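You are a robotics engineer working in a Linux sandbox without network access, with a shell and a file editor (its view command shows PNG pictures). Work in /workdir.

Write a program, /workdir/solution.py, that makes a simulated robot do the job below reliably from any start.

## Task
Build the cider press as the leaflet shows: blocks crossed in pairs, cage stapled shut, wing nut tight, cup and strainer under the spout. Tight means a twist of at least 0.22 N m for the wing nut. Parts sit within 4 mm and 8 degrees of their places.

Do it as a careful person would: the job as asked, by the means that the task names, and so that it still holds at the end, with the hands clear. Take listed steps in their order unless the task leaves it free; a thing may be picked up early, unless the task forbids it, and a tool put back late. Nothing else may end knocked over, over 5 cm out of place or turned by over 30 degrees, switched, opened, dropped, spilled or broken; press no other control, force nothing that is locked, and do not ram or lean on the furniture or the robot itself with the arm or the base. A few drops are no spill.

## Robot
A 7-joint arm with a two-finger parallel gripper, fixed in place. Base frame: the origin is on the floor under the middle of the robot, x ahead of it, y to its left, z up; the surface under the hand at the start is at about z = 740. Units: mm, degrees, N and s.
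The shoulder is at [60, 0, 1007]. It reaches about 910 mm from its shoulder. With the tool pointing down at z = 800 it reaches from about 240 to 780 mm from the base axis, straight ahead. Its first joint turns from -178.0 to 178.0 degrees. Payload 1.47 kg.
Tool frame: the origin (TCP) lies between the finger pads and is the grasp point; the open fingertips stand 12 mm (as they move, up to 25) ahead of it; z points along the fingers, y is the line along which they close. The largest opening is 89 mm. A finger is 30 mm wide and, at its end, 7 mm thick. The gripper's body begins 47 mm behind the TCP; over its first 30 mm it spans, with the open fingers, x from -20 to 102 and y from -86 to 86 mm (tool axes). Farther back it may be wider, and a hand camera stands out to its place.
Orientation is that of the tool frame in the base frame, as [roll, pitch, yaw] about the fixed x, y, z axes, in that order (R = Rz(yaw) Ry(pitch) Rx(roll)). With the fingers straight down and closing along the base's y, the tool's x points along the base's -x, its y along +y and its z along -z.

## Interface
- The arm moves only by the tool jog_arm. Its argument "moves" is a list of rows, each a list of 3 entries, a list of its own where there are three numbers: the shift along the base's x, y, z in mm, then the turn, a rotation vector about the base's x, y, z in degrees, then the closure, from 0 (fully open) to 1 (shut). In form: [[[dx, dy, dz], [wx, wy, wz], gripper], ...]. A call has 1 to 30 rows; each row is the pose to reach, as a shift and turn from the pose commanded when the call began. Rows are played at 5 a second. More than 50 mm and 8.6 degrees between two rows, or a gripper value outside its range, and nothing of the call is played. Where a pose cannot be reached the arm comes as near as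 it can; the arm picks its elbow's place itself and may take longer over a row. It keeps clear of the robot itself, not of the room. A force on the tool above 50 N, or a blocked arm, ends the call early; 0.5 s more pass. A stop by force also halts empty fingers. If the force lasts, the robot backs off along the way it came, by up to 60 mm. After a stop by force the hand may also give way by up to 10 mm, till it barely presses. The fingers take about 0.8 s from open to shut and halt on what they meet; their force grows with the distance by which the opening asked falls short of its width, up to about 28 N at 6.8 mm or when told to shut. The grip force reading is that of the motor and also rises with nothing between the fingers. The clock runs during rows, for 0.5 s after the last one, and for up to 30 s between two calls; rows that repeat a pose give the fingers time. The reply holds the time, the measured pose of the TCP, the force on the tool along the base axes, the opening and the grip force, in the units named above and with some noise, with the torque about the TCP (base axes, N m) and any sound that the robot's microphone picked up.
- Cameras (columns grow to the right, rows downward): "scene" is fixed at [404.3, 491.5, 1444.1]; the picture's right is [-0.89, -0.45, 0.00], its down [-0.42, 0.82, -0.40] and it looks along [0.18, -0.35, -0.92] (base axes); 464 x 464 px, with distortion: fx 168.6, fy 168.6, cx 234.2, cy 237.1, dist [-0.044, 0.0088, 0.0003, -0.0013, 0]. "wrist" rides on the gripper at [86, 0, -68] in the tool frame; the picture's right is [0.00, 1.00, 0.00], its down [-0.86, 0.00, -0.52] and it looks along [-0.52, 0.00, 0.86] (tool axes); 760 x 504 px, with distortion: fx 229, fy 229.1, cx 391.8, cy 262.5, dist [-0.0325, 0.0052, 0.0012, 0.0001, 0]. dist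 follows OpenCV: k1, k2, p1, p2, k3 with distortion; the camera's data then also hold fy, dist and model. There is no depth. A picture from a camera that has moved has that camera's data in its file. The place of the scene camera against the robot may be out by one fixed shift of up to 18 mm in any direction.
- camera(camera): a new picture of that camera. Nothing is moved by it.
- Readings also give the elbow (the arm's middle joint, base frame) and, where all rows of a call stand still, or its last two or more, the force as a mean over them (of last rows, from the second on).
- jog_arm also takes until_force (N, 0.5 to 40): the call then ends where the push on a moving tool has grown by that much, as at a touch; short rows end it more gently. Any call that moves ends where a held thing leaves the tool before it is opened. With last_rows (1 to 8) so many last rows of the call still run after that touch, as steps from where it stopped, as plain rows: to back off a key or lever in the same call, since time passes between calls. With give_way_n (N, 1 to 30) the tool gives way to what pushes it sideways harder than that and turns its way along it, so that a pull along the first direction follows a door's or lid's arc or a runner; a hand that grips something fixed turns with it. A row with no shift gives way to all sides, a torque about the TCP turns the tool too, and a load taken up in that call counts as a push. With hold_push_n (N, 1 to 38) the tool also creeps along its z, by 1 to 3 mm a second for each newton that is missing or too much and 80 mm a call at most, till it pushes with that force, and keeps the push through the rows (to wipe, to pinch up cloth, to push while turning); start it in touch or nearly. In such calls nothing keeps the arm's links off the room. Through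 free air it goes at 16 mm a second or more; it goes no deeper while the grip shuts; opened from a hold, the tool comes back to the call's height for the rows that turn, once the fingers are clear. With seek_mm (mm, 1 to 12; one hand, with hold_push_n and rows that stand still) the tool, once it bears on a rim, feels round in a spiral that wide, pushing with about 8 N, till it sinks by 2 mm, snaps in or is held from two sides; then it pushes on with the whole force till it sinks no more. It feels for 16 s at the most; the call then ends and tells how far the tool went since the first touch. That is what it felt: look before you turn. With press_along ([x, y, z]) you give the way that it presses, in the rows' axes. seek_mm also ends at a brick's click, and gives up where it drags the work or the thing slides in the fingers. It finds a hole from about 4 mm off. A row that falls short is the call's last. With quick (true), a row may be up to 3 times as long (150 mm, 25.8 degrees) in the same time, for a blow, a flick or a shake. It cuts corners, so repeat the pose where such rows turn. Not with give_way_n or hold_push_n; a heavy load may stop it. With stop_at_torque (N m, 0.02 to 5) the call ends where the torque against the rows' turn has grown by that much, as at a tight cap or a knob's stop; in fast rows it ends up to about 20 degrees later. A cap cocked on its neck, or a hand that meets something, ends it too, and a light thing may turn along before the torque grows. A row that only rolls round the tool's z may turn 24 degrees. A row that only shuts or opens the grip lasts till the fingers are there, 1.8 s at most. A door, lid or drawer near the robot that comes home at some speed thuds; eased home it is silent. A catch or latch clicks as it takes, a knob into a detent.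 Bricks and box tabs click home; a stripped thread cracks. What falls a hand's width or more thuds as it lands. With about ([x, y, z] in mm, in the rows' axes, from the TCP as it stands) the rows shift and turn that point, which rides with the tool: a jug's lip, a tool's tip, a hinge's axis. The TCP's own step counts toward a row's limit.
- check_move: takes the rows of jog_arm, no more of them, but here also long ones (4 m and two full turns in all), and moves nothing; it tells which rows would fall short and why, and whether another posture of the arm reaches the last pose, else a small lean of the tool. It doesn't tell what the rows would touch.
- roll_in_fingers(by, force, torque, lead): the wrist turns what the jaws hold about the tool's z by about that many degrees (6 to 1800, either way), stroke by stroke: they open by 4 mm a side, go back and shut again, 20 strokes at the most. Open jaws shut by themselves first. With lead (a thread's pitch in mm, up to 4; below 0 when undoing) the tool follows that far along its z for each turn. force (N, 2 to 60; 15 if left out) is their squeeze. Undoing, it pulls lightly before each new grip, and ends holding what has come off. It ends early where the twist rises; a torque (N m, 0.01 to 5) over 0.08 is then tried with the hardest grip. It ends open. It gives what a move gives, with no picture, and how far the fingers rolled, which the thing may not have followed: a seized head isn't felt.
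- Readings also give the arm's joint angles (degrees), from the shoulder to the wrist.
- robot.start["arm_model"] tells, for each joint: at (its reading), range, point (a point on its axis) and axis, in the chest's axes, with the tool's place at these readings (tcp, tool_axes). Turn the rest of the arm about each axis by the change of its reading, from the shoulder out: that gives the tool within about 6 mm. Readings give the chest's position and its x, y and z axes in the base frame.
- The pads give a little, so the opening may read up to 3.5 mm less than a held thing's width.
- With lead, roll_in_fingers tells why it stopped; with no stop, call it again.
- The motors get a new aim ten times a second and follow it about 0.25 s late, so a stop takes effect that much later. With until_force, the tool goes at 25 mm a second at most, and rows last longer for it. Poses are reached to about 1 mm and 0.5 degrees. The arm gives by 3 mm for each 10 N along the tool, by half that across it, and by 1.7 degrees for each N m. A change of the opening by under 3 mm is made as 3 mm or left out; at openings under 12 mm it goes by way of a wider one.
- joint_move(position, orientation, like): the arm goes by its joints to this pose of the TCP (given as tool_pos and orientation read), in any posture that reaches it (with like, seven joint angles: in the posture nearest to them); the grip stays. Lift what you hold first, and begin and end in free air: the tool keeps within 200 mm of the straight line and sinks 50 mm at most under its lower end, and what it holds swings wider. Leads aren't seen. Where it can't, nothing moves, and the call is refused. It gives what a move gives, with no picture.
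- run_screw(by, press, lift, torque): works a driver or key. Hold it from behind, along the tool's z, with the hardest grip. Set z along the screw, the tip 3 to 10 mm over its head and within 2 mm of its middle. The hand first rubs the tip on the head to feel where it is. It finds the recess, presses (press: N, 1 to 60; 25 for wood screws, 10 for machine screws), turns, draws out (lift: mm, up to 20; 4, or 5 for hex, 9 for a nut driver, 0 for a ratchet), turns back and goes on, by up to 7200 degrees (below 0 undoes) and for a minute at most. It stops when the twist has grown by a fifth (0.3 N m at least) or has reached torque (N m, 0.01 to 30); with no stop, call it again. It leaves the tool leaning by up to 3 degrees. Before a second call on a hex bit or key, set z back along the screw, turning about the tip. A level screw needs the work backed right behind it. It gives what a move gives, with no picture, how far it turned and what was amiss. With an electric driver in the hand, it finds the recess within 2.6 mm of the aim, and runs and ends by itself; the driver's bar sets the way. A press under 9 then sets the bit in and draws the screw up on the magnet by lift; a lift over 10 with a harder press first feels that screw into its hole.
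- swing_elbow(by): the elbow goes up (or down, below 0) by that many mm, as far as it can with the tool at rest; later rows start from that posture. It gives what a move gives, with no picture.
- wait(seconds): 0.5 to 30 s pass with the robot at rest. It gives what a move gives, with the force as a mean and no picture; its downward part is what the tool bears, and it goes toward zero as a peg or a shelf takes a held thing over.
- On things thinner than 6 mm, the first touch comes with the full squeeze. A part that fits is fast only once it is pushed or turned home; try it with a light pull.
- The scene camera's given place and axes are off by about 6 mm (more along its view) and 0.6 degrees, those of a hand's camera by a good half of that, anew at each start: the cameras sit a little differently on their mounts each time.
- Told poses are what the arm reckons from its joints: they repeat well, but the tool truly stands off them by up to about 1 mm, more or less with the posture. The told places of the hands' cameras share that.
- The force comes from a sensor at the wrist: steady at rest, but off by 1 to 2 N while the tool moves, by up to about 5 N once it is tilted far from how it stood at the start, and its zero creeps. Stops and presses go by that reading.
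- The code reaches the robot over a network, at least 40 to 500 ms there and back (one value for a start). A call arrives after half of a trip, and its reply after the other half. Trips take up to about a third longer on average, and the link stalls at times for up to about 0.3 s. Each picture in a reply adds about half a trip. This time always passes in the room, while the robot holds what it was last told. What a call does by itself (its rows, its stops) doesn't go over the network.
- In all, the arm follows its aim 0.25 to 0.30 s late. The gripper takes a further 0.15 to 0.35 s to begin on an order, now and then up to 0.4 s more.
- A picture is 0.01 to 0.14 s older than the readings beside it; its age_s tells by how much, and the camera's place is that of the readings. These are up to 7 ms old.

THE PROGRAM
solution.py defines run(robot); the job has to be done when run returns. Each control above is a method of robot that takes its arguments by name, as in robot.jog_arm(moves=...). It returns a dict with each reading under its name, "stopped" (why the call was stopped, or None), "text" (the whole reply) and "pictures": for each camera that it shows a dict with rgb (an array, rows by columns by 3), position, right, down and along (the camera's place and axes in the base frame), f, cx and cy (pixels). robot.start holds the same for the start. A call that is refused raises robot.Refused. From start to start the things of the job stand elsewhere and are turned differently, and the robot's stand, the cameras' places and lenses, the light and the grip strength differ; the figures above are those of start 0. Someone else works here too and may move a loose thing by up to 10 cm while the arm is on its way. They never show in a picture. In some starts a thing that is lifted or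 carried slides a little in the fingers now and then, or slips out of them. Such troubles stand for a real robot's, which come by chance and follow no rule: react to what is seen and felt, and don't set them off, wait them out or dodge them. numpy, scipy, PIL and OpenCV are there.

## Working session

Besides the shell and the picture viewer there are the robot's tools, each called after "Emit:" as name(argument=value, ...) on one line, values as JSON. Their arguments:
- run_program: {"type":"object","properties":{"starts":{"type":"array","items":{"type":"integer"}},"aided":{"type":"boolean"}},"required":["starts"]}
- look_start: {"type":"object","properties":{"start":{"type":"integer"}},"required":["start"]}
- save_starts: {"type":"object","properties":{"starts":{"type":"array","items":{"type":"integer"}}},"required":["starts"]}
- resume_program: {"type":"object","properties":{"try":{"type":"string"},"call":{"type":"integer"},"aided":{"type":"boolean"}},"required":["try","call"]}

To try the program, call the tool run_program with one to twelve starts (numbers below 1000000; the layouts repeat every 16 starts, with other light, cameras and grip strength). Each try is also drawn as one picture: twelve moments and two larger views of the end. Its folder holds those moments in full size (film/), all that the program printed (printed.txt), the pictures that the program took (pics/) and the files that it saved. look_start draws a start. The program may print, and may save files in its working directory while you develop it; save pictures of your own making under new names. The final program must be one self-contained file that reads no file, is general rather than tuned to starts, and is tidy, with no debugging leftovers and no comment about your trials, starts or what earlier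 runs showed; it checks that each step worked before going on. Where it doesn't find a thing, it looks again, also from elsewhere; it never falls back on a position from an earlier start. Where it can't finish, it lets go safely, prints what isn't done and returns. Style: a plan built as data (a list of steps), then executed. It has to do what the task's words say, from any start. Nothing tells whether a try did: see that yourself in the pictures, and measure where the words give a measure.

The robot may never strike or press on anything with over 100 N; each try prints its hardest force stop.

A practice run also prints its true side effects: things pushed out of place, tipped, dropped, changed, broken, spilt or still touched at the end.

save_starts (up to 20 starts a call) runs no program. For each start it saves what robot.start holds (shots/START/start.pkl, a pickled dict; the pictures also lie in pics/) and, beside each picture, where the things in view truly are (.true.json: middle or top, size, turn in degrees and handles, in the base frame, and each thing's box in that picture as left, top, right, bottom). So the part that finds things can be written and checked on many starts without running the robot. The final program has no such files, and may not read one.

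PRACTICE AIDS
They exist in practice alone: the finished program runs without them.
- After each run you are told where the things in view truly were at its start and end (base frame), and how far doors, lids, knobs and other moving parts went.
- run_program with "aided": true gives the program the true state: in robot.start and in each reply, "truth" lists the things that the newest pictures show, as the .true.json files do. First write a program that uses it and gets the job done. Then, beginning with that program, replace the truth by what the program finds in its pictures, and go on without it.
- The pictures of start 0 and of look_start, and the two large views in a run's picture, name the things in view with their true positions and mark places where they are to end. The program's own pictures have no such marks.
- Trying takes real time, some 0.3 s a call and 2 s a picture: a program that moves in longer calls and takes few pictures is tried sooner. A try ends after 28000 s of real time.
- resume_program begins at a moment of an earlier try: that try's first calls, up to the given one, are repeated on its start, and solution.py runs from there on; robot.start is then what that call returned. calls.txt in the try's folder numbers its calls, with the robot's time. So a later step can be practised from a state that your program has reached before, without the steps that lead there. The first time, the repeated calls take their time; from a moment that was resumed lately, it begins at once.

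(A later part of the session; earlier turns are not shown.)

```bash
cd /workdir; cat src/35_scene.py; cat dev/t_plan.py dev/t_32.py dev/par.sh dev/t_end.py dev/log.py
```

```text
class Scene:
    """What is known of the things on the table."""

    def __init__(self):
        self.things, self.frame = [], None

    def lay_out(self, press):
        """Places the table, and the wall behind it, by the pose of the press."""
        self.frame = level(moved(press, (TABLE - press[2, 3]) * UP))
        self.things = [thing for thing in self.things if thing.kind is not WALL] + [Thing(WALL, self.frame, built=True)]

    def on_table(self, points, margin=0.0):
        """Which points lie over the table, that far inside its edges."""
        local = apply(inverse(self.frame), points)[..., :2]
        return ((local > TABLE_TOP[0] + margin) & (local < TABLE_TOP[1] - margin)).all(-1)

    def of(self, kind):
        return [thing for thing in self.things if thing.kind is kind]

    def bodies(self, but=None):
        return [thing.body for thing in self.things if thing is not but]

    def screens(self, but=None):
        """The bodies that are tall enough to hide others."""
        return [thing.body for thing in self.things if thing is not but and thing.sure and thing.kind is not WALL
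                and (thing.built or thing.kind.shape.half[2] > 25)]

    def best_views(self, kind, pose, views, but=None):
        """The three nearest views that show most of a thing."""
        spots, screens = kind.spots_at(pose), self.screens(but)
        views = sorted(views, key=lambda view: np.linalg.norm(view.eye - pose[:3, 3]))
        return [view for view in views if view.shows(spots, screens).mean() > 0.6][:3]

    def may_be(self, kind, pose, fallen=False):
        """Whether such a thing could be there: on the table and clear of the others; only a fallen one may lie on them."""
        if kind is PRESS:
            return True
        if kind is LEAFLET and not (self.on_table(pose[:3, 3], 60) and pose[:3, 0] @ self.frame[:3, 1] > 0):
            return False
        spots, bodies = kind.spots_at(pose), [thing.body for thing in self.things if thing.sure]
        if fallen:
            outside = apply(pose, kind.shape.skin)
            bottom = outside[:, 2].min()
            if bottom > TABLE + 6 and clearance(outside[outside[:, 2] < bottom + 12], bodies, 6) >= 6:
                return False
            room = np.median([clearance(point[None], bodies) for point in (spots + at_height(spots[:, :2], bottom)) / 2])
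        else:
            room = clearance(np.vstack([spots, at_height(spots[:, :2], TABLE + 4)]), bodies)
        return self.on_table(pose[:3, 3]) and room > 0.5

    def try_guess(self, kind, guess, views, fallen):
        """How well the views show such a thing near a guess, and at what pose; 0 where the colour is wrong."""
        views = self.best_views(kind, guess, views) if self.may_be(kind, guess, fallen) else []
        if not views:
            return 0.0, guess
        tint = np.median([view.tint(kind.spots_at(guess)) for view in views], 0)
        if (tint < TINTS[kind.colour][0]).any() or (tint > TINTS[kind.colour][1]).any():
            return 0.0, guess
        pose, support = fit(kind.shape, guess, views, (5, 5, 0.5, 0.1, 0.1, 5), self.screens(), (4, 3, 2, 2, 1.5))
        if fallen and support < 0.75:
            tilted, share = fit(kind.shape, guess, views, (6, 6, 8, 8, 8, 6), self.screens(), (6, 5, 4, 3, 3, 2, 2, 1.5))
            if share - 0.06 > support and apply(tilted, kind.shape.corners)[:, 2].min() > TABLE - 4:
                pose, support = tilted, share - 0.06
        if fallen and kind is CAGE:     # its top and bottom look much alike, but for the dark lugs
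            lugs = apply(pose @ shift(z=-8), LUGS)
            support -= 0.2 * max(np.median([view.tint(lugs)[2] for view in views]) + 0.6, 0)
        return support, pose

    def candidates(self, kind, lying, chart, least, fallen):
        """The poses at which a chart's pictures may show such a thing lying so, each with its merit."""
        stance = kind.stance_at(lying)
        for spot, score in chart.matches(kind.shape, stance.period, lying, 5 if stance.then else 2):
            guesses = [spot @ turn(z=angle) @ lying for angle in ((0, 180) if stance.period > 180 else (0,))]
            support, pose = max((self.try_guess(kind, guess, chart.views, fallen) for guess in guesses), key=itemgetter(0))
            if support + score / 2 > least:
                yield support + score / 2, pose

    def search(self, views, frame, half_sizes, kinds=KINDS, least=0.8):
        """Looks in a patch of the table for the things whose places aren't known; for fallen ones only in several views."""
        for kind in kinds:
            wanted = kind.count - sum(thing.sure for thing in self.of(kind))
            fallen = any(thing.fallen for thing in self.of(kind))
            if wanted <= 0 or (fallen and len(views) < 2):
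                continue
            chart, found = Chart(frame, half_sizes, views, self.screens()), []
            ways = [shift(z=height) for height in kind.heights + (LEDGES if fallen else ())]
            for lying in ways + [stance.pose for stance in kind.stances[1:] if fallen]:
                found += islice(self.candidates(kind, lying, chart, least, fallen), wanted + (3 if fallen else 8))
            for guess, _ in (haunt for thing in self.of(kind) if thing.fallen for haunt in thing.haunts):
                support, pose = self.try_guess(kind, guess, views, True)
                found += [(support + 0.3, pose)] if support + 0.3 > least else []
            for _, pose in sorted(found, key=itemgetter(0), reverse=True):
                if wanted and self.may_be(kind, pose, fallen):
                    self.enter(kind, pose)
                    wanted -= 1

    def search_table(self, views, least=0.8):
        self.search(views, self.frame @ shift(*TABLE_TOP.mean(0)), np.ptp(TABLE_TOP, axis=0) / 2 + 40, least=least)

    def enter(self, kind, pose):
        """Notes a thing that was found: the nearest that had gone missing, or a new one."""
        missing = [thing for thing in self.of(kind) if not thing.sure]
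        if missing:
            thing = min(missing, key=lambda thing: apart(thing.pose, pose)[0])
            thing.pose, thing.sure, thing.fallen = pose, True, False
            thing.way_out = next((way_out for haunt, way_out in thing.haunts if apart(haunt, pose)[0] < 6), ())
        else:
            self.things.append(Thing(kind, pose))

    def update(self, view, centre):
        """Checks the loose things round a place against a new picture, and finds those that have been moved."""
        for thing in self.things:
            loose = not (thing.built or thing.fallen) and np.linalg.norm(thing.middle - centre) < 300
            if loose and self.best_views(thing.kind, thing.pose, [view], thing):
                shape, screens = thing.kind.shape, self.screens(thing)
                pose, support = fit(shape, thing.pose, [view], (3, 3, 0.3, 0.1, 0.1, 3), screens, (3, 2, 1.5))
                support = (2 * support + weakest_support(shape, pose, view, screens, np.eye(3, 2))) / 3
                thing.sure = support > (0.5 if thing.sure else 0.65)
                if thing.sure:
                    thing.pose = pose
        self.search([view], shift(*centre[:2], TABLE), (300, 300), KINDS[2:])
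import sys; sys.path.insert(0,'/workdir/dev')
from util import *
S=load_src(); np.set_printoptions(precision=0,suppress=True,linewidth=160)
def lean(p): return np.degrees(np.arcsin(p[2,0]))*-1
def layout(s):
    run=[r for r in ('016_start%d'%s,'016_start%d'%(s+16),'014_start%d'%s,'015_start%d'%s) if os.path.exists('/workdir/runs/'+r)][0]
    st=pickle.load(open(sorted(glob.glob(f'/workdir/runs/{run}/state[0-9]*.pkl'))[1],'rb'))
    start=pickle.load(open('/workdir/shots/%d/start.pkl'%s,'rb')); sc=run_scene(S,run,st=st)
    return sc,S.Planner(S.Joints(start),sc,start['pictures']['scene']['position'])
if __name__=='__main__':
  for s in map(int,sys.argv[1:]):
    sc,pl=layout(s); out=[]; T=time.time(); press=sc.of(S.PRESS)[0].pose
    def go(th,places,name):
        for _ in range(3):
            tr=pl.transfer(th,places)
            if not tr: out.append(name+':NONE'); return False
            r=pl.route(tr.take.way[0],tr.take.posture,tr.put,th,tr.grip)
            load=S.apply(S.inverse(tr.grip.pose),th.kind.shape.corners); hs=[S.apply(p,load)[:,2].min()-740 for p in r]
            out.append('%s%s:%.0f%s'%(name,'' if tr.place in places else '*',tr.cost,'[%d %d/%d]'%(len(r),np.median(hs),max(hs)) if r else '[HIGH]'))
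            th.pose=tr.place.pose(tr.put.angle); th.way_out=tr.place.way_out()
            if tr.place in places: return True
    for st in S.PLAN:
        if st.action!="install": continue
        loose=sorted([t for t in sc.of(st.kind) if not t.built],key=lambda t:abs(np.hypot(t.middle[0]-60,t.middle[1])-480))
        if not loose: out.append(st.name+' missing'); continue
        th=loose[0]; nm=st.name.replace('half-moon board ','m').replace('cage half ','c').replace('block','b').replace('staple','s').replace(' ','')[:3]
        if st.kind is S.STAPLE and sc.of(S.REST):
            r=sc.of(S.REST)[0]
            go(th,[S.Place([r],lambda x=x:r.pose@S.shift(x,0,S.REST_TOP)@S.turn(z=90),180,((0,0,23),),drop=14,lying=S.LYING,most_lean=58) for x in(24,-24)],'r')
        pc=S.Place([sc.of(S.PRESS)[0]],lambda:press@st.pose,st.period,st.approach,lying=S.LYING if st.kind is S.STAPLE else np.eye(4),most_lean=15 if st.kind is S.NUT else 90)
        if not go(th,[pc],nm): th.pose=pc.pose(0)
        th.built=True
    print(s,'%.0fs'%(time.time()-T),' '.join(out),flush=True)
import sys; sys.path.insert(0,'/workdir/dev')
from util import *
S=load_src(); np.set_printoptions(precision=0,suppress=True,linewidth=190)
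st=pickle.load(open('/workdir/shots/0/start.pkl','rb')); J=S.Joints(st); sc=run_scene(S,'019_start32',400)
q=np.array([[43.6,27.1,-15.3,122.4,21.6,-11.7,29.5]]); T,P,A=J.forward(q); print(T[0][:3,3],T[0][:3,2]*100); print(P[0])
L=J.links(q)[0]
for p in L: print(p,S.clearance(p[None],sc.bodies(),200))
for q3 in (0,):
    q2=q.copy(); q2[0,2]=q3; q2[0,0]-=8; q2[0,5]=10; q2,ok=J.solve(T,q2); print(q2,ok)
    for p in J.links(q2)[0]: print(p,S.clearance(p[None],sc.bodies(),200))
print(J.solve(T))
#!/bin/bash
export OMP_NUM_THREADS=1 OPENBLAS_NUM_THREADS=1
(timeout 570 python3 $1 0 1 2 3 4 5 6 7 > /tmp/o1.txt 2>&1 & sleep 1; timeout 570 python3 $1 8 9 10 11 12 13 14 15 > /tmp/o2.txt 2>&1; wait); cat /tmp/o1.txt /tmp/o2.txt
import sys; sys.path.insert(0,'/workdir/dev')
from util import *
S=load_src(); np.set_printoptions(precision=1,suppress=True,linewidth=200)
for run in sorted(os.path.basename(d) for d in glob.glob('/workdir/runs/%s_*'%sys.argv[1])):
    sc=run_scene(S,run,st=pickle.load(open(f'/workdir/runs/{run}/state_end.pkl','rb'))); P=S.inverse(sc.things[0].pose)
    o=[]
    for t in sc.of(S.CAGE):
        if t.built: p=P@t.pose; o.append('%s %.1f'%(p[:2,3],(S.yaw_of(p)+90)%180-90))
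    for t in sc.of(S.STAPLE):
        if t.built: o.append(str(S.apply(P@t.pose@S.LYING,(0,0,0))-(0,0,189.3)))
    print(run,sc.things[0].pose[:2,3],*o)


# ---- development logging (not part of the final program)
import time, pickle, traceback
np.set_printoptions(precision=1, suppress=True, linewidth=200)
_log = open('log.txt', 'w'); _n = [0]; _T0 = time.time(); _B = [None]
def L(*a): print('[%d]' % _n[0], *a, file=_log, flush=True)
class _Robot:
    def __init__(s, r): s.r, s.start, s.Refused = r, r.start, r.Refused
    def __getattr__(s, name):
        def call(**k):
            try: out = getattr(s.r, name)(**k)
            except s.r.Refused as e:
                _n[0] += 1; L('REFUSED', name, e); raise
            _n[0] += 1
            if name != 'camera':
                extra = {a: b for a, b in k.items() if a not in ('moves', 'position', 'orientation', 'like')}
                snd = [l for l in out['text'].split('\n') if 'sound' in l or 'heard' in l]
                if out['stopped'] or extra or snd or name not in ('jog_arm', 'joint_move') or VERBOSE:
                    L('  ', name, extra or '', np.array(out['tool_pos']), 'F', np.array(out['wrist_force']), 'gap', out['finger_gap'], out['stopped'] or '', *snd)
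            return out
        return call
VERBOSE = False
_names = {id(k.shape): k.name for k in KINDS}
def _draw(view, shape, pose, others, tag):
    p, _ = visible_edges(shape, pose, view, others)
    u = view.project(apply(pose, p)); im = cv2.resize(view.rgb[..., ::-1], None, fx=2, fy=2, interpolation=cv2.INTER_CUBIC)
    for a in (u + 0.5) * 2 - 0.5: cv2.circle(im, (int(round(a[0])), int(round(a[1]))), 1, (0, 255, 0), -1)
    cv2.imwrite('f%03d_%s.jpg' % (_n[0], tag.replace(' ', '_')), im)
_locate = locate
def locate(shape, guess, view, leeway, others, period, *a):
    pose, sup = _locate(shape, guess, view, leeway, others, period, *a)
    d, r = between(guess, pose); nm = _names.get(id(shape))
    L('   locate', nm, d, r, 'sup %.2f' % sup)
    _draw(view, shape, pose, others, str(nm))
    if sup < 0.6 or np.linalg.norm(d) > 4: _keep(view, 'loc', name=nm, guess=guess, pose=pose)
    return pose, sup
_locate_held = locate_held
def locate_held(shape, guess, point, view, others):
    pose, slid = _locate_held(shape, guess, point, view, others)
    nm = _names.get(id(shape)); R = view.tool[:3, :3].T
    L('   held', nm, R @ (apply(pose, point) - apply(guess, point)), R @ between(guess, pose)[1], 'SLID' if slid else '')
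    _draw(view, shape, pose, others, 'held_' + str(nm))
    if slid: _keep(view, 'held', name=nm, guess=guess, pose=pose, point=point)
    return pose, slid
def _pack(view): return dict(rgb=view.rgb, tool=view.tool, mount=view.mount, gap=view.gap, focus=view.focus, centre=view.centre, warp=view.warp)
def _keep(view, tag, **k):
    pickle.dump(dict(view=_pack(view), state=_state(_B[0]), **k), open('k%03d_%s.pkl' % (_n[0], tag), 'wb'))
def _wrap(cls, name, before=None, after=None):
    f = getattr(cls, name)
    def g(self, *a, **k):
        if before: before(self, *a, **k)
        try: out = f(self, *a, **k)
        except Setback as e:
            if not getattr(e, 'told', 0): L('SETBACK in', name, ':', e); e.told = 1
            raise
        if after: after(self, out, *a, **k)
        return out
    setattr(cls, name, g)
def _lean(p): return round(-np.degrees(np.arcsin(p[2, 0])))
def _state(b):
    return dict(things=[(t.kind.name, t.pose, t.sure, t.built) for t in b.scene.things], mount=b.arm.mount, told=b.arm.told_mount, frame=b.scene.frame, offset=b.arm.offset)
def _before_do(b, step):
    _B[0] = b
    L('STEP', step.name, 't=%.0f real=%.0f' % (b.arm.reading['t'], time.time() - _T0)); pickle.dump(_state(b), open('state%03d.pkl' % _n[0], 'wb'))
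def _after_put(b, out, tr, exact=False):
    d, r = between(tr.place.pose(tr.put.angle), b.just_seen.pose); L('  placed off', d, r)
_update = Scene.update
def _upd(sc, view, centre):
    old = [(t, t.pose, t.sure) for t in sc.things]; n = len(sc.things)
    _update(sc, view, centre)
    ch = [(t.kind.name, p[:2, 3], t.pose[:2, 3], s, t.sure) for t, p, s in old if s != t.sure or apart(p, t.pose)[0] > 4] + [('new', t.kind.name, t.pose[:2, 3]) for t in sc.things[n:]]
    if ch: L('   update', *ch); _keep(view, 'upd', centre=centre)
Scene.update = _upd
_wrap(Builder, 'do', _before_do)
_wrap(Builder, 'take', lambda b, th, tr: L(' take', th.kind.name, th.pose[:3, 3], round(yaw_of(th.pose)), 'lean', _lean(tr.take.way[-1]), '->', _lean(tr.put.way[-1]), 'skew', tr.grip.skew, 'w', tr.grip.width, 'cost %.1f' % tr.cost, '' if tr.place.supports else 'RELAY'),
      lambda b, o, th, tr: L('  gap', b.arm.gap, 'of', tr.grip.width))
_wrap(Builder, 'put', None, _after_put)
_wrap(Builder, 'lower', None, lambda b, way, tr: L('  lowered, short by', *between(b.arm.pose, way[-1]), 'offset', b.arm.offset))
for _m in ('install', 'tighten', 'let_go', 'grasp', 'travel', 'put_aside', 'carry'): _wrap(Builder, _m)
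def _after_find(b, o, th):
    if th.falls: L('  found', th.kind.name, th.middle, 'stance', th.kind.stances.index(th.stance), 'up', th.pose[2, :3] * 10, 'way_out' if th.way_out else '')
_wrap(Builder, 'find_again', None, _after_find)
_wrap(Builder, 'make_room', lambda b, th: L(' make room for', th.kind.name))
_wrap(Builder, 'lose', lambda b, th: L(' LOSE', th.kind.name, b.arm.pose[:3, 3], 't=%.0f' % b.arm.reading['t']))
_wrap(Builder, 'skim', None, lambda b, o, r: L('  skim', o, 'q', b.arm.angles))
_wrap(Planner, 'route', None, lambda p, r, st, *a: L('  route', len(r), [int(x[2, 3] - TABLE) for x in r[::3]]) if r else L('  NO ROUTE'))
_search = Scene.search
def _srch(sc, views, frame, half, kinds=KINDS, least=0.8):
    if len(views) > 1 and any(t.fallen for t in sc.things):
        pickle.dump(dict(views=[_pack(v) for v in views], state=_state(_B[0]), frame=frame, half=half, haunts=[(t.kind.name, t.haunts) for t in sc.things if t.fallen]), open('k%03d_fall.pkl' % _n[0], 'wb'))
    _search(sc, views, frame, half, kinds, least)
Scene.search = _srch
_wrap(Builder, 'survey', lambda b, *a: L(' survey', *a))
_wrap(Builder, 'wring', None, lambda b, o, idle: L('  wring', o, 'idle %.2f twist %.2f' % (idle, b.arm.twist)))
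_wrap(Builder, 'prepare', None, lambda b, o, st: L('press', b.press.pose[:3, 3], '%.2f' % yaw_of(b.press.pose), 'mount', *between(np.eye(4), inverse(b.arm.told_mount) @ b.arm.mount), 'offset', b.arm.offset, 'missing', [k.name for k in KINDS if len(b.scene.of(k)) < k.count]))
_run = run
def run(robot):
    try: _run(_Robot(robot))
    except Exception: L(traceback.format_exc()); print('crashed')
    if _B[0]: pickle.dump(_state(_B[0]), open('state_end.pkl', 'wb'))
    L('END real=%.0f' % (time.time() - _T0))
```

```bash
cd /workdir; cat src/30_vision.py
```

```text
# -------------------------------------------------------------------- vision

SUM = np.ones((1, 3), np.float32)


def told_camera(picture):
    """The pose of a picture's camera as the robot tells it."""
    pose = shift(*picture["position"])
    axes = np.array([picture["right"], picture["down"], picture["along"]], float)
    pose[:3, :3] = Rotation.from_matrix(axes.T).as_matrix()
    return pose


def edge_field(image):
    """How clear the edges at each pixel are (0 to 1), with twice their normal's angle as the phase."""
    dx, dy = (cv2.Sobel(image, -1, *order, scale=0.125) for order in ((1, 0), (0, 1)))
    square = cv2.transform(dx * dx - dy * dy, SUM) + 2j * cv2.transform(dx * dy, SUM)
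    return square / (np.abs(square) + (0.012 * (cv2.transform(image, SUM) + 120)) ** 2)


class View:
    """A picture of the hand's camera, with the tool's pose, the camera's place on it and the jaws' opening."""

    def __init__(self, picture, tool, mount, gap):
        self.rgb = np.ascontiguousarray(picture["rgb"])
        self.smooth = cv2.GaussianBlur(self.rgb.astype(np.float32), (0, 0), 0.6)
        self.tool, self.mount, self.gap = tool, mount, gap
        self.focus = np.array([picture["f"], picture.get("fy", picture["f"])], float)
        self.centre = np.array([picture["cx"], picture["cy"]], float) - 0.5
        self.warp = np.array(picture.get("dist", np.zeros(5)), float)

    @property
    def camera(self):
        return self.tool @ self.mount

    @property
    def eye(self):
        return self.camera[:3, 3]

    @cached_property
    def dulled(self):
        """The same view with all that is as yellow as brass painted flat, so that its gleams give no edges."""
        view, (_, green, blue) = copy(self), np.split(self.smooth, 3, axis=2)
        brass = np.clip(((green - blue) / (green + blue + 25) - 0.1) / 0.3, 0, 1)
        view.smooth = self.smooth * (1 - brass) ** 2 + brass * np.float32([255, 255, 0])
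        vars(view).pop("blurred_edges", None)
        return view

    def remount(self, mount):
        self.mount = mount
        vars(self).pop("dulled", None)

    def suited(self, shape):
        return self.dulled if shape.gleams else self

    @cached_property
    def blurred_edges(self):
        edges = edge_field(self.smooth)
        return cv2.GaussianBlur(np.dstack([edges.real, edges.imag]).astype(np.float32), (0, 0), 2.0)

    def project(self, points):
        """Pixels of points; those behind or far beside the camera land outside the picture."""
        local = apply(inverse(self.camera), points)
        depth = np.maximum(local[..., 2], 1e-3)
        x, y = np.clip(local[..., 0] / depth, -3, 3), np.clip(local[..., 1] / depth, -3, 3)
        k1, k2, p1, p2, k3 = self.warp
        r2 = x * x + y * y
        gain = 1 + r2 * (k1 + r2 * (k2 + r2 * k3))
        bent = [x * gain + 2 * p1 * x * y + p2 * (r2 + 2 * x * x), y * gain + p1 * (r2 + 2 * y * y) + 2 * p2 * x * y]
        return np.stack(bent, -1) * self.focus + self.centre

    def bearings(self, pixels):
        """Unit rays through pixels, in the camera's axes."""
        bent = ((np.asarray(pixels, float) - self.centre) / self.focus).reshape(-1, 1, 2)
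        flat = cv2.undistortPoints(bent, np.eye(3), self.warp).reshape(-1, 2)
        return unit(at_height(flat, 1.0))

    def sample(self, pixels, image=None):
        pixels = pixels.astype(np.float32)
        return cv2.remap(self.smooth if image is None else image, pixels[..., 0], pixels[..., 1], cv2.INTER_LINEAR,
                         borderMode=cv2.BORDER_REPLICATE)

    def in_frame(self, pixels, margin=4):
        return ((pixels >= margin) & (pixels < np.array(self.rgb.shape[1::-1]) - margin)).all(-1)

    def shows(self, points, things=()):
        """Which points lie in the picture, hidden neither by the hand nor by these (shape, pose) things."""
        free = self.in_frame(self.project(points))
        for shape, pose, grow in [(hand_shape(self.gap), self.tool, 1.2)] + [(*thing, -0.35) for thing in things]:
            if free.any():
                back = inverse(pose)
                free[free] = ~shape.hides(apply(back, self.eye), apply(back, points[free]), grow)
        return free

    def tint(self, points):
        """Redness, yellowness and lightness at these points, against the grey of the table round about."""
        around = at_height(np.vstack([arc(radius) for radius in range(40, 241, 40)]) + points[:, :2].mean(0), TABLE)
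        spots, table = (np.log(self.sample(self.project(where)[None])[0] + 5) for where in (points, around))
        table = table[np.argsort(np.ptp(table, axis=1) + ~self.shows(around))[:len(table) // 3]]
        red, green, blue = np.median(spots, 0) - np.median(table, 0)
        return np.array([red - green, green - blue, green])

    def across(self, points, ways):
        """Pixels of edge points, and unit steps in the picture across their edges."""
        pixels = self.project(points)
        along = unit(self.project(points + 0.1 * ways) - pixels)
        return pixels, along[..., ::-1] * (-1, 1)

    def steepness(self, pixels, normals, reach):
        """Offsets across each edge, the colour's slope at them, and the brightness round about."""
        offsets = np.arange(-reach - 1.0, reach + 1.01, 0.5)
        line = pixels[:, None] + offsets[:, None] * normals[:, None]
        along = np.c_[normals[:, 1], -normals[:, 0]][:, None]
        colours = (self.sample(line - along) + self.sample(line) + self.sample(line + along)) / 3
        slope = np.linalg.norm(colours[:, 2:] - colours[:, :-2], axis=2)
        return offsets[1:-1], slope, colours.mean((1, 2))[:, None] + 40.0

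    def nearest_edges(self, pixels, normals, reach):
        """For each point: how far across lies the likeliest edge of the picture, and how clear that is (0 to 1)."""
        offsets, slope, light = self.steepness(pixels, normals, reach)
        before, here, after = slope[:, :-2], slope[:, 1:-1], slope[:, 2:]
        clear = np.where((here >= before) & (here > after), np.clip((here - 2.5) / light / 0.1, 0, 1), 0.0)
        merit = clear * (here / light) ** 0.25 * np.exp(-(offsets[1:-1] / (0.6 * reach + 0.4)) ** 2)
        best = np.arange(len(pixels)), merit.argmax(1)
        fine = 0.25 * (before - after)[best] / np.minimum((before + after - 2 * here)[best], -1e-6)
        return offsets[1:-1][best[1]] + np.clip(fine, -0.25, 0.25), clear[best]


def visible_edges(shape, pose, view, others):
    """The edge points of a shape that a view shows, and their directions, in the shape's axes."""
    points, ways = shape.edges(apply(inverse(pose), view.eye))
    placed = apply(pose, points)
    end_on = np.abs((unit(placed - view.eye) * (ways @ pose[:3, :3].T)).sum(1)) > 0.97
    keep = view.shows(placed, [(shape, pose), *others]) & ~end_on
    return points[keep], ways[keep]


def misfit(view, pose, edges, reach):
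    """For placed edge points: the pixels that each moves per mm, that it is off, and how clear its edge is."""
    points, ways = apply(pose, edges[0]), edges[1] @ pose[:3, :3].T
    pixels, normals = view.across(points, ways)
    rates = np.stack([((view.project(points + 0.1 * axis) - pixels) * normals).sum(1) / 0.1 for axis in np.eye(3)], 1)
    return (points, rates, *view.nearest_edges(pixels, normals, reach))


def leverage(points, rates, frame):
    """The pixels that points move per mm along, and per degree about, the axes of a frame."""
    return np.c_[rates @ frame[:3, :3], np.radians(np.cross(points - frame[:3, 3], rates)) @ frame[:3, :3]]


def borne_out(misses, clear):
    return np.minimum(2 * clear, 1) * (np.abs(misses) < 0.9)


def best_step(equations, strayed, leeway, reach):
    """The step that best explains the misses, with outliers played down, and the share of edges borne out."""
    rows, misses, clear = (np.concatenate(part) for part in zip(*equations))
    stiffness, step = 1.0 / np.maximum(leeway, 1e-3) ** 2, np.zeros(len(leeway))
    for _ in range(4):
        trust = 0.5 * clear / (1 + ((misses - rows @ step) / (0.3 * reach)) ** 2)
        step = np.linalg.solve(rows.T * trust @ rows + np.diag(stiffness), rows.T * trust @ misses - stiffness * strayed)
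    return step, borne_out(misses, clear).mean()


def fit(shape, guess, views, leeway, others=(), reaches=(6, 4, 3, 2, 2, 1.5, 1.5), frame=None):
    """Fits a shape's edges to pictures. Gives the pose and the share of its edges that the pictures bear out.

    leeway: how far the guess may be off along (mm) and about (degrees) the axes of a frame, or the base's at its middle.
    """
    frame = shift(*apply(guess, shape.middle)) if frame is None else frame
    pose, strayed, views = guess, np.zeros(6), [view.suited(shape) for view in views]
    for count, reach in enumerate(reaches):
        if count % 3 == 0:
            seen = [visible_edges(shape, pose, view, others) for view in views]
        misfits = [misfit(view, pose, edges, reach) for view, edges in zip(views, seen) if len(edges[0]) >= 8]
        if not misfits:
            return guess, 0.0
        equations = [(leverage(points, rates, frame), misses, clear) for points, rates, misses, clear in misfits]
        step, support = best_step(equations, strayed, np.array(leeway, float), reach)
        strayed += step
        pose = frame @ shift(*strayed[:3]) @ turn(*strayed[3:]) @ inverse(frame) @ guess
    return pose, support


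def weakest_support(shape, pose, view, others, axes):
    """The share of edges borne out among those that hold a shape against the shift, along some axes, for which it is least."""
    edges = visible_edges(shape, pose, view, others)
    if len(edges[0]) < 8:
        return 0.0
    _, rates, misses, clear = misfit(view.suited(shape), pose, edges, 1.5)
    rates = rates @ axes
    return linalg.eigvalsh(rates.T * borne_out(misses, clear) @ rates, rates.T @ rates + 1e-6 * np.eye(axes.shape[1]))[0]


def likeliest(shape, guess, view, moves, others, doubts=0.0):
    """The few unlike moves (poses that act on the guess) after which a shape's edges meet most edges of a picture."""
    points, ways = (part[::len(part) // 120 + 1] for part in visible_edges(shape, guess, view, others))
    if len(points) < 8:
        return []
    turns = (moves @ guess)[:, :3, :3].transpose(0, 2, 1)
    placed = points @ turns + (moves @ guess)[:, None, :3, 3]
    pixels, normals = view.across(placed, ways @ turns)
    edges = view.sample(pixels, view.suited(shape).blurred_edges) @ [1, -1j]
    chosen = []
    for index in np.argsort(doubts - (edges * (normals @ [1, 1j]) ** 2).real.mean(1))[:100]:
        if all(np.linalg.norm(placed[index] - placed[other], axis=1).max() > 6 for other in chosen):
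            chosen.append(index)
    return moves[chosen[:4]]


def locate(shape, guess, view, leeway, others, period, lead=0.08):
    """Fits a shape to a close view near a guess, or farther off if that leads by so much. Gives its pose and support."""
    def fit_from(start):
        pose, support = fit(shape, start, [view], leeway, others)
        return pose, (support + 2 * weakest_support(shape, pose, view, others, np.eye(3, 2))) / 3

    near = fit_from(guess)
    if near[1] > 0.8 - lead:
        return near
    span, spins = np.arange(-21, 22, 3), np.outer(range(-48, 49, 6) if period else [0], UP)
    moves = moves_about(apply(guess, shape.middle), product(span, span, [0]), spins)
    far = [fit_from(move @ guess) for move in likeliest(shape, guess, view, moves, others)]
    return max([found for found in far if found[1] > near[1] + lead], key=lambda found: found[1], default=near)


def locate_held(shape, guess, point, view, others):
    """Fits a shape that the pads hold at a point. Gives its pose, and whether it has slid from the guess.

    One view tells little along its line of sight, so the guess holds unless a slide clearly changes the picture.
    """
    closing = view.tool[:3, 1]
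    across = unit(np.cross(closing, apply(guess, point) - view.eye))
    axes = np.eye(4)
    axes[:3, :3] = np.c_[across, closing, np.cross(across, closing)]

    def fit_from(start, depth):
        pose, support = fit(shape, start, [view], (2, 0.7, depth, 1.5, 3 * depth, 1.5), others, (4, 3, 2, 1.5, 1.5),
                            shift(*apply(start, point)) @ axes)
        return pose, (support + 3 * weakest_support(shape, pose, view, others, across[:, None])) / 4

    def shows_slide(pose):
        return np.abs((apply(pose, shape.corners) - apply(near, shape.corners)) @ across).max() > 2.5

    near, support = fit_from(guess, 0.5)
    if support > 0.5 or len(visible_edges(shape, guess, view, others)[0]) < 25:
        return near, False
    down = unit(closing * closing[2] - UP)
    slides, spins = np.array(list(product(np.arange(-6, 21, 2), (-3, 0, 3)))), np.arange(-40, 41, 4)
    moves = moves_about(apply(guess, point), slides @ [down, np.cross(down, closing)], np.outer(spins, closing))
    doubts = (((slides / (100, 20)) ** 2).sum(1)[:, None] + (spins / 100) ** 2).ravel()
    far = [fit_from(move @ guess, 1.0) for move in likeliest(shape, guess, view, moves, others, doubts)]
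    far = [(pose, merit) for pose, merit in far if merit > max(support + 0.2, 0.55) and shows_slide(pose)]
    return (max(far, key=lambda found: found[1])[0], True) if far else (near, False)


def moves_about(point, shifts, spins):
    """All pairs of a shift and a turn about a point, as poses."""
    turns = np.array([shift(*point) @ turn(*spin) @ shift(*-point) for spin in spins])
    return (np.array([shift(*by) for by in shifts])[:, None] @ turns).reshape(-1, 4, 4)


def calibrate(things, views, screens):
    """Refits things on the table together with the camera's place on the hand. Gives the share of edges borne out."""
    leeway = np.array([4, 4, 8, 1, 1, 1] + [20, 20, 0.2, 5] * len(things))
    strayed = np.zeros(len(leeway))
    for count, reach in enumerate((10, 8, 6, 5, 4, 4, 3, 3, 2, 2, 2, 1.5, 1.5, 1.5)):
        if count % 3 == 0:
            seen = [(number, thing, view, visible_edges(*thing.body, view, screens(thing)))
                    for number, thing in enumerate(things) for view in views
                    if np.linalg.norm(view.eye - thing.middle) < 650]
        equations = []
        for number, thing, view, edges in seen:
            if len(edges[0]) >= 8:
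                points, rates, misses, clear = misfit(view.suited(thing.kind.shape), thing.pose, edges, reach)
                rows = np.zeros((len(points), len(things), 4))
                rows[:, number] = leverage(points, rates, shift(*thing.pose[:3, 3]))[:, [0, 1, 2, 5]]
                equations.append((np.c_[-leverage(points, rates, view.camera), rows.reshape(len(points), -1)], misses, clear))
        step, support = best_step(equations, strayed, leeway, reach)
        strayed += step
        for view in views:
            view.remount(view.mount @ shift(*step[:3]) @ turn(*step[3:6]))
        for thing, (*by, angle) in zip(things, step[6:].reshape(-1, 4)):
            thing.pose = moved(thing.pose, by, angle * UP)
    return support


class Chart:
    """A patch of the table on which the edges of several pictures are laid together, height by height."""
    CELL, COARSE = 2.0, 8

    def __init__(self, frame, half_sizes, views, others):
        self.frame, self.views, self.others, self.layers = frame, views, others, {}
        self.counts = [fft.next_fast_len(int(half / self.CELL / self.COARSE * 2) + 1) for half in half_sizes]
        self.size = tuple(self.COARSE * count for count in self.counts)
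        cells = np.meshgrid(*((np.arange(count) + 0.5) * self.COARSE - 0.5 for count in self.counts))
        self.grid = self.place_of(np.stack(cells, -1).reshape(-1, 2))

    def place_of(self, cells):
        return apply(self.frame, at_height((cells - np.array(self.size) / 2) * self.CELL, 0))

    def spread(self, values):
        return cv2.resize(values.reshape(*self.counts[::-1], -1).astype(np.float32), self.size)

    def layer(self, height):
        """The spectrum of the edges' doubled directions at a height above the table."""
        if height not in self.layers:
            points, total, weights = self.grid + height * UP, 0.0, 0.02
            for view in self.views:
                trust = view.shows(points, self.others) * (400 / np.linalg.norm(points - view.eye, axis=1)) ** 4
                if trust.any():
                    trust = self.spread(np.minimum(trust, 3))
                    total = total + trust * edge_field(view.sample(self.spread(view.project(points))))
                    weights = weights + trust
            self.layers[height] = fft.fft2(np.zeros(self.size[::-1], np.complex64) + total / weights)
        return self.layers[height]

    def matches(self, shape, period, lying, level_count):
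        """The spots and headings, best first, at which the outline from above of a shape lying so meets most edges."""
        eye = shape.middle + 900 * lying[2, :3]
        points, ways = shape.edges(eye)
        keep = (np.abs(ways @ lying[2, :3]) < 0.3) & ~shape.hides(eye, points)
        points, ways = apply(lying, points[keep]), ways[keep] @ lying[:3, :3].T
        heights = np.round(points[:, 2] / 4) * 4
        levels, members = np.unique(heights, return_counts=True)
        levels = levels[np.argsort(-members)[:level_count]]
        best, yaws = np.full(self.size[::-1], -1, np.float32), np.zeros(self.size[::-1], np.float32)
        for yaw in np.linspace(0, period, int(np.radians(period) * shape.radius / 5) + 1, endpoint=False):
            spectrum = 0
            for level in levels:
                cells = np.round(apply(turn(z=yaw), points[heights == level])[:, 1::-1] / self.CELL).astype(int)
                normals = 1j * (ways[heights == level] @ [1, 1j, 0]) * np.exp(1j * np.radians(yaw))
                pattern = np.zeros(self.size[::-1], np.complex64)
                np.add.at(pattern, tuple((cells % self.size[::-1]).T), normals ** 2)
                spectrum = spectrum + self.layer(level) * fft.fft2(pattern).conj()
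            score = fft.ifft2(spectrum).real / np.isin(heights, levels).sum()
            yaws[score > best] = yaw
            best = np.maximum(best, score)
        rows, columns = np.nonzero((best == cv2.dilate(best, np.ones((13, 13)))) & (best > 0.33))
        for index in np.argsort(-best[rows, columns])[:150]:
            row, column = rows[index], columns[index]
            place = self.place_of(np.array([[column, row]]))[0]
            yield shift(*place) @ turn(z=yaw_of(self.frame) + yaws[row, column]), best[row, column]
```

```bash
cd /workdir; ls runs/019_start27 | grep -v '^f[0-9]' | head -50; cat dev/util.py dev/sub.py; python3 dev/t_end.py 019; python3 dev/t_end.py 018
```

```text
calls.txt
film
film.png
k499_loc.pkl
k505_loc.pkl
k523_loc.pkl
k529_loc.pkl
k535_loc.pkl
k541_loc.pkl
k547_loc.pkl
k553_loc.pkl
k559_loc.pkl
k565_loc.pkl
k571_loc.pkl
k590_loc.pkl
k634_loc.pkl
log.txt
pics
printed.txt
solution.py
state000.pkl
state028.pkl
state052.pkl
state076.pkl
state098.pkl
state121.pkl
state147.pkl
state171.pkl
state194.pkl
state216.pkl
state241.pkl
state261.pkl
state282.pkl
state388.pkl
state431.pkl
state451.pkl
state473.pkl
state495.pkl
state591.pkl
state614.pkl
state_end.pkl
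import sys, pickle, json, glob, time, os
import numpy as np, cv2
def load_src(upto=None):
    g = {}
    src = ''.join(open(f).read() for f in sorted(glob.glob('/workdir/src/[0-9]*.py')))
    open('/tmp/sol_mod.py', 'w').write(src)
    sys.path.insert(0, '/tmp')
    import importlib
    return importlib.import_module('sol_mod')
def sheet(ims, cols, out='/workdir/view/a.png'):
    h = max(i.shape[0] for i in ims); w = max(i.shape[1] for i in ims)
    ims = [cv2.copyMakeBorder(np.ascontiguousarray(i), 0, h-i.shape[0], 0, w-i.shape[1], 0) for i in ims]
    while len(ims) % cols: ims.append(np.zeros_like(ims[0]))
    cv2.imwrite(out, np.vstack([np.hstack(ims[i:i+cols]) for i in range(0, len(ims), cols)]))
class FakeRobot:
    def __init__(s, start): s.start = start
def truth(s):
    out = {}
    for f in glob.glob('/workdir/shots/%d/pics/000_*.true.json' % s):
        for t in json.load(open(f))['things']: out[(t['name'], tuple(t['centre']))] = t
    return list(out.values())
def draw(S, view, things, scale=1, col=(0,255,0), others=()):
    im=cv2.resize(view.rgb[...,::-1],None,fx=scale,fy=scale,interpolation=cv2.INTER_CUBIC)
    for shape,pose in things:
        p,_=S.visible_edges(shape,pose,view,others)
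        for u in (view.project(S.apply(pose,p))+0.5)*scale-0.5: cv2.circle(im,tuple(int(round(a)) for a in u),0 if scale<3 else 1,col,-1)
    return im
def survey_views(S, s):
    d=pickle.load(open(f'/workdir/runs/008_start{s}/survey.pkl','rb'))
    arm=S.Arm(FakeRobot(d['start'])); views=[arm.view_of(p) for p in d['pics']]
    f=f'/tmp/cal_{s}.pkl'
    if not os.path.exists(f):
        K=S.KINDS['press']
        ch=S.Chart(S.shift(450,0,740),(300,450),views[:1],[])
        pose=next(ch.matches(K.shape,360,np.eye(4)))[0]
        pose,m,sup=S.calibrate(K.shape,pose,views[6:]); pickle.dump((pose,m),open(f,'wb'))
    pose,m=pickle.load(open(f,'rb'))
    for v in views: v.mount=m
    arm.mount=m
    return arm,views,pose
def run_state(run, n=10**6):
    fs=[f for f in sorted(glob.glob(f'/workdir/runs/{run}/state[0-9]*.pkl'))]
    return pickle.load(open([f for f in fs if int(f[-7:-4])<=n and int(f[-7:-4])>0][-1] if n>=int(fs[1][-7:-4]) else fs[1],'rb'))
def run_view(S, run, n, gap=88.8):
    """the wrist picture of call n of a run"""
    calls=[int(l.split()[0]) for l in open(f'/workdir/runs/{run}/calls.txt') if 'camera' in l]
    refused=[int(l[1:l.index(']')]) for l in open(f'/workdir/runs/{run}/log.txt') if 'REFUSED' in l]
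    total=sum(1 for _ in open(f'/workdir/runs/{run}/calls.txt'))
    pics=sorted(glob.glob(f'/workdir/runs/{run}/pics/*_wrist.png'),key=lambda f:int(os.path.basename(f).split('_')[0]))[1:]
    f=pics[calls.index(n-sum(r<n for r in refused))]
    p=json.load(open(f[:-3]+'json')); p['rgb']=cv2.imread(f)[...,::-1]
    st=run_state(run,n)
    return S.View(p,S.told_camera(p)@S.inverse(st['told']),st['mount'],gap)
def run_scene(S, run, n=10**6, st=None):
    st=st or run_state(run,n); K={k.name:k for k in S.KINDS+[S.WALL]}; sc=S.Scene(); sc.frame=st.get('frame',st['things'][0][1])
    sc.things=[S.Thing(K[t[0]],t[1],t[2],t[3]) for t in st['things'] if t[0] in K]
    return sc
def unpack(S, v):
    w=S.View.__new__(S.View); w.rgb=np.ascontiguousarray(v['rgb']); w.smooth=cv2.GaussianBlur(w.rgb.astype(np.float32),(0,0),0.6)
    for k in ('tool','mount','gap','focus','centre','warp'): setattr(w,k,v[k])
    return w
def drops(kind=None, run='017'):
    for f in sorted(glob.glob(f'/workdir/runs/{run}_start*/drop*.pkl')):
        d=pickle.load(open(f,'rb')); d['id']=f.split('_start')[1].replace('/drop','.')[:-4]
        if kind is None or d['kind'] in kind: yield d
def first_survey(S, run):
    lines=open(f'/workdir/runs/{run}/log.txt').read().split('\n'); num=lambda l:int(l[1:l.index(']')])
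    n0=[num(l) for l in lines if ' survey' in l][0]; refused=[num(l) for l in lines if 'REFUSED' in l]
    calls=[int(l.split()[0]) for l in open(f'/workdir/runs/{run}/calls.txt') if 'camera' in l]
    ns=[n for n in range(n0+1,n0+60) if n not in refused and n-sum(r<n for r in refused) in calls][:8]
    return [run_view(S,run,n) for n in ns]
def sub(f,a,b,n=1):
    f='/workdir/'+f; s=open(f).read(); assert s.count(a)>=1,(f,a); open(f,'w').write(s.replace(a,b) if n==0 else s.replace(a,b,n))
019_start27 [459. -10.] [0.7 2.5] -0.0 [-0.7  0.8] 0.1 [ -0.6 -89.2   0.6] [ 1.5 93.4  0.6]
019_start29 [411.   39.7] [ 1.3 -0.2] 0.5 [-0.3 -1. ] 0.2 [ 0.4 90.9  0.5] [  0.5 -92.3   0.5]
019_start31 [509.2 -11.3] [-0.3  0.6] 0.0 [0.2 0.1] -0.1 [ -0.5 -90.3   0.7] [-0.1 91.8  0.6]
019_start32 [459.2  89.2] [-0.7 -0.5] -0.3 [-0.6 -0.2] -0.1 [-0.4 89.9  0.6]
019_start33 [410.  -60.6]
019_start34 [459.2  91. ] [1.4 0. ] 0.3 [ 0.4 -0.8] 0.1 [  0.9 -91.1   0.8] [ 1.1 91.8  0.8]
019_start35 [409.1  38.8] [-0.7 -1.2] 0.2 [ 0.1 -0.5] 0.2 [-0.5 89.1  0.7] [ -1.4 -90.9   0.9]
019_start36 [459.1 -10. ] [0.4 0.7] 0.1 [ 0.5 -1.2] 0.4 [-0.7 90.6  0.7] [  0.5 -90.9   0.2]
019_start37 [ 460.3 -209.1] [-1.   1.9] -0.3 [0.4 0.5] 0.5 [-1.5 91.1  0. ]
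019_start39 [409.1  40.9] [0.8 0.3] 0.2 [1.2 0.1] 0.4 [ 0.7 89.2  0.7] [  1.8 -92.    1.1]
019_start40 [459.8 -59.1] [-0.2 -0.7] -0.2 [-1.2 -0.5] 0.5 [-1.6 92.   0.8] [ -1.5 -90.6   1. ]
019_start41 [509.9 -13.2] [-0.7  2.3] 0.4 [0.3 0.2] 0.6 [  0.8 -89.3   1.6] [-1.  92.6  1.2]
018_start26 [409.9 140.4] [-0.3  1.2] 0.1 [-0.   1.4] 0.3 [  0.4 -89.8   0.1] [-0.3 92.3  0.1]
018_start28 [473.4 316.9] [0.9 1.2] -0.3 [0.4 0.8] -0.4 [ -0.3 -89.2   1. ] [ 0.1 92.2  0.7]
018_start30 [408.9 -61.2] [0.5 2. ] -0.4 [0.2 1.9] 0.1 [ 0.3 93.5  0.8] [  0.2 -88.4   2.8]
018_start38 [ 458.7 -111.2] [-0.2  0.5] 0.4 [0.3 0.1] 0.0 [  0.3 -90.9   0.7] [-1.3 90.1  1.1]
```

```bash
cd /workdir; for s in 27 36 41; do echo == $s; awk '/STEP cage half 1/,/STEP pressure/' runs/019_start$s/log.txt | grep -E 'STEP|take|held|placed|lowered|locate cage|locate staple' | cut -c1-150 | head -34; done
```

```text
== 27
[241] STEP cage half 1 t=442 real=895
[243]  take cage half [566.  148.8 739.7] 88 lean 0 -> 0 skew 0 w 11.4 cost 3.3 
[248]    locate cage half [-0.4  0.3  0.1] [-0.1  0.  -0.1] sup 0.72
[253]    held cage half [-0.5 -0.9  0.3] [-0.  -0.6 -0.4] 
[255]    held cage half [-0.5 -0.9  0.3] [ 0.  -0.6 -0.4] 
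[257]   lowered, short by [-0.4 -0.6 -0.7] [ 0.1 -0.1  0.2] offset [-0.6  0.4  0. ]
[260]    locate cage half [0.5 0.1 0.5] [ 0.1 -0.3 -0. ] sup 0.71
[260]    locate cage half [ 0.6  0.2 -0. ] [ 0.2 -0.3  0. ] sup 0.72
[261]   placed off [0.9 0.7 0.4] [ 0.1 -0.2 -0.2]
[261] STEP cage half 2 t=478 real=953
[263]  take cage half [647.4  94.2 740.1] -66 lean 0 -> 0 skew 0 w 11.4 cost 3.1 
[268]    locate cage half [-0.4 -0.1 -0.3] [-0.1 -0.2  0.1] sup 0.65
[274]    held cage half [ 0.2  0.7 -0. ] [-0.  -0.6 -0.1] 
[276]    held cage half [ 0.2  0.7 -0.1] [-0.1 -0.6 -0.1] 
[278]   lowered, short by [-0.4 -0.6 -0.7] [-0.1 -0.3 -0.1] offset [-0.7  0.5  0.3]
[281]    locate cage half [-0.  -0.5  0.2] [-0.2 -0.2  0.1] sup 0.65
[281]    locate cage half [ 0.2 -0.7 -0.5] [-0.4 -0.4  0.1] sup 0.65
[282]   placed off [0.4 0.1 0.4] [-0.2 -0.2  0.2]
[282] STEP staple 1 t=520 real=1019
[286]  take staple [ 317.7 -322.6  740.2] 47 lean 0 -> 0 skew 0 w 35 cost 0.0 RELAY
[291]    locate staple [ 0.1 -0.6 -0.2] [-0.  -0.1  0.4] sup 0.80
[302]    held staple [-0.3 -0.  -0.2] [-0.1 -0.6 -0.2] 
[304]    held staple [-0.3 -0.1 -0.2] [-0.1 -0.3 -0.2] 
[306]   lowered, short by [-0.5 -0.4 -0.4] [ 0.1  0.1 -0.1] offset [-0.7  0.6  0.5]
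[309]    locate staple [ 0.4 -0.3 -0.1] [ 0.  -0.   0.2] sup 0.94
[310]   placed off [ 0.9  0.1 -0.1] [ 0.  -0.   0.3]
[314]  take staple [ 444.9 -417.5  740.2] -145 lean 0 -> 0 skew 0 w 35 cost 0.0 RELAY
[319]    locate staple [-0.3  0.4  0. ] [0.  0.  0.4] sup 0.61
[330]    held staple [0.6 0.2 0.8] [-0.   1.2  0.5] 
[332]    held staple [0.5 0.2 0.7] [0.1 1.1 0.3] 
[334]   lowered, short by [ 0.6 -0.4  0.1] [-0.1 -0.  -0.2] offset [-0.9  0.4  0.2]
[337]    locate staple [ 0.4 -0.3 -0.1] [ 0.  -0.   0.2] sup 0.81
[338]   placed off [-0.2  0.1 -0.1] [ 0.  -0.   0.4]
[342]  take staple [348.2 500.2 739.5] -29 lean -55 -> 35 skew 0 w 35 cost 4.1 
== 36
[233] STEP cage half 1 t=424 real=886
[235]  take cage half [ 562.5 -159.1  739.1] -43 lean 0 -> 0 skew 0 w 11.4 cost 3.2 
[240]    locate cage half [ 0.5 -0.1  0.7] [0. 0. 0.] sup 0.70
[248]    held cage half [-0.  -0.8  0.3] [ 0.   0.1 -0. ] 
[250]    held cage half [-0.1 -0.8  0.3] [ 0.   0.2 -0. ] 
[252]   lowered, short by [-0.5  0.2 -1. ] [0.1 0.  0.2] offset [-1.3 -0.4  0.6]
[255]    locate cage half [ 1.2 -0.2  0.4] [-0.  -0.2  0.3] sup 0.71
[255]    locate cage half [ 1.2 -0.1 -0.6] [ 0.1 -0.3  0.3] sup 0.71
[256]   placed off [1.5 0.1 0.6] [ 0.  -0.2  0.1]
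[256] STEP cage half 2 t=471 real=964
[258]  take cage half [695.5 -10.5 739.3] 87 lean 12 -> 12 skew 0 w 11.4 cost 9.0 
[263]    locate cage half [0.2 0.4 0.6] [0.1 0.1 0. ] sup 0.70
[273]    held cage half [ 0.1 -0.6  0.1] [-0.7  0.   1. ] 
[275]    held cage half [ 0.1 -0.6  0.1] [-0.7  0.   1. ] 
[277]   lowered, short by [-0.1 -0.7 -1.1] [ 0.1  0.  -0.3] offset [-0.8 -0.7  0.4]
[280]    locate cage half [-0.5 -1.   0.5] [-0.1  0.1 -0.1] sup 0.67
[280]    locate cage half [-0.5 -1.1 -0.5] [-0.1  0.1 -0. ] sup 0.67
[281]   placed off [-0.4 -0.5  0.3] [-0.1  0.   0.2]
[281] STEP staple 1 t=519 real=1041
[285]  take staple [ 489.5 -333.7  740.1] 99 lean -50 -> 40 skew 0 w 35 cost 6.7 
[290]    locate staple [0.8 0.  0.2] [ 0.  -0.   0.4] sup 0.71
[298]    held staple [-0.5  0.  -0.6] [-0.2  0.2  0.2] 
[300]    held staple [-0.4  0.  -0.6] [-0.1  0.6  0.1] 
[302]   lowered, short by [0.2 0.3 0. ] [ 0.4  0.1 -0.2] offset [-0.9 -0.8 -0. ]
[305]    locate staple [ 0.6 -0.9 -0.4] [ 0.   0.  -0.2] sup 1.00
[306]   placed off [ 0.4 -1.4 -0.5] [ 0.  0. -0.]
[306]  take staple [ 609.4 -422.   780.6] 90 lean 12 -> 12 skew 0 w 35 cost 1.0 
[311]    locate staple [0.3 0.1 0.6] [-0.   0.   0.2] sup 0.83
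[321]    held staple [-0.4  0.4 -0.5] [-0.2  0.  -0.5] 
[323]    held staple [-0.1  0.  -0.1] [-0.2 -0.5  0. ] 
[325]   lowered, short by [-0.2 -0.3 -0.5] [-0.   0.2 -0.3] offset [-0.9 -0.6  0.8]
[328]    locate staple [-0.4  0.3 -0. ] [-0.  -0.   0.2] sup 0.78
[329]   placed off [-0.1  0.2 -0.1] [-0.  -0.   0.7]
[329] STEP staple 2 t=600 real=1162
== 41
[251] STEP cage half 1 t=498 real=965
[253]  take cage half [ 592.9 -260.5  740.1] -90 lean 12 -> 12 skew 0 w 11.4 cost 3.6 
[258]    locate cage half [-0.1  0.9 -0.8] [-0.2 -0.1 -0. ] sup 0.73
[267]    held cage half [ 0.5 -0.2 -0.1] [-0.3  0.1  1.3] 
[269]    held cage half [ 0.5 -0.2 -0. ] [-0.3  0.1  1.3] 
[271]   lowered, short by [-0.4  0.  -0.7] [-0.  -0.2 -0. ] offset [-0.3 -1.4  0.6]
[274]    locate cage half [ 0.5 -0.4  0.2] [-0.  -0.1  0.1] sup 0.67
[274]    locate cage half [ 0.6 -0.4 -0.5] [-0.1 -0.2  0.1] sup 0.68
[275]   placed off [0.8 1.  0.8] [-0.   0.   0.1]
[275] STEP cage half 2 t=551 real=1049
[277]  take cage half [796.5  37.5 739.2] -168 lean 0 -> 0 skew 0 w 11.4 cost 2.7 
[282]    locate cage half [-1.   0.2  0.5] [-0.1 -0.2  0. ] sup 0.78
[288]    held cage half [0.2 1.3 0.3] [ 0.  -0.2  0.2] 
[291]    held cage half [0.1 1.3 0.3] [-0.  -0.2  0.2] 
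[293]   lowered, short by [-0.  -0.7 -0.9] [ 0.1  0.  -0.3] offset [-0.1 -1.1  0.3]
[296]    locate cage half [ 0.3 -0.7  0.4] [-0.1 -0.2  0.1] sup 0.72
[297]   placed off [ 0.2 -0.3  0.2] [-0.1 -0.2  0.5]
[297] STEP staple 1 t=598 real=1118
[301]  take staple [ 445.6 -299.5  740.3] 76 lean -50 -> 40 skew 0 w 35 cost 6.1 
[306]    locate staple [0.6 0.9 0. ] [-0.  -0.   0.8] sup 0.71
[314]    held staple [ 0.   0.2 -0. ] [-0.3 -0.1  0.2] 
[316]    held staple [-0.   0.3 -0.1] [-0.3 -0.2  0.2] 
[318]   lowered, short by [0.6 0.2 0.1] [ 0.2  0.  -0. ] offset [-0.  -1.8  0.6]
[321]    locate staple [-2.1  1.   0.1] [-0. -0.  0.] sup 1.00
[322]   placed off [-2.3  0.5  0.3] [-0.  -0.   0.1]
[322]  take staple [ 655.9 -421.8  781.2] 90 lean 12 -> 12 skew 0 w 35 cost 1.1 
[327]    locate staple [ 0.4 -0.3  0.3] [-0.   0.   0.2] sup 1.00
[336]    held staple [-0.3  0.3 -0.4] [-0.5 -0.  -0.2] 
[338]    held staple [0.1 0.3 0.1] [-0.4 -0.2  0.1] 
[340]   lowered, short by [-0.3  0.  -0.6] [-0.3  0.2  0.1] offset [ 0.1 -1.4  0.4]
[343]    locate staple [-0.7  0.   0.1] [-0.  -0.  -0.7] sup 0.77
[344]   placed off [ 0.2 -0.   0.1] [-0.  -0.   0.8]
[344] STEP staple 2 t=686 real=1240
[348]  take staple [ 384.2 -442.8  740.1] 57 lean 0 -> 0 skew 0 w 35 cost 0.0 RELAY
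```

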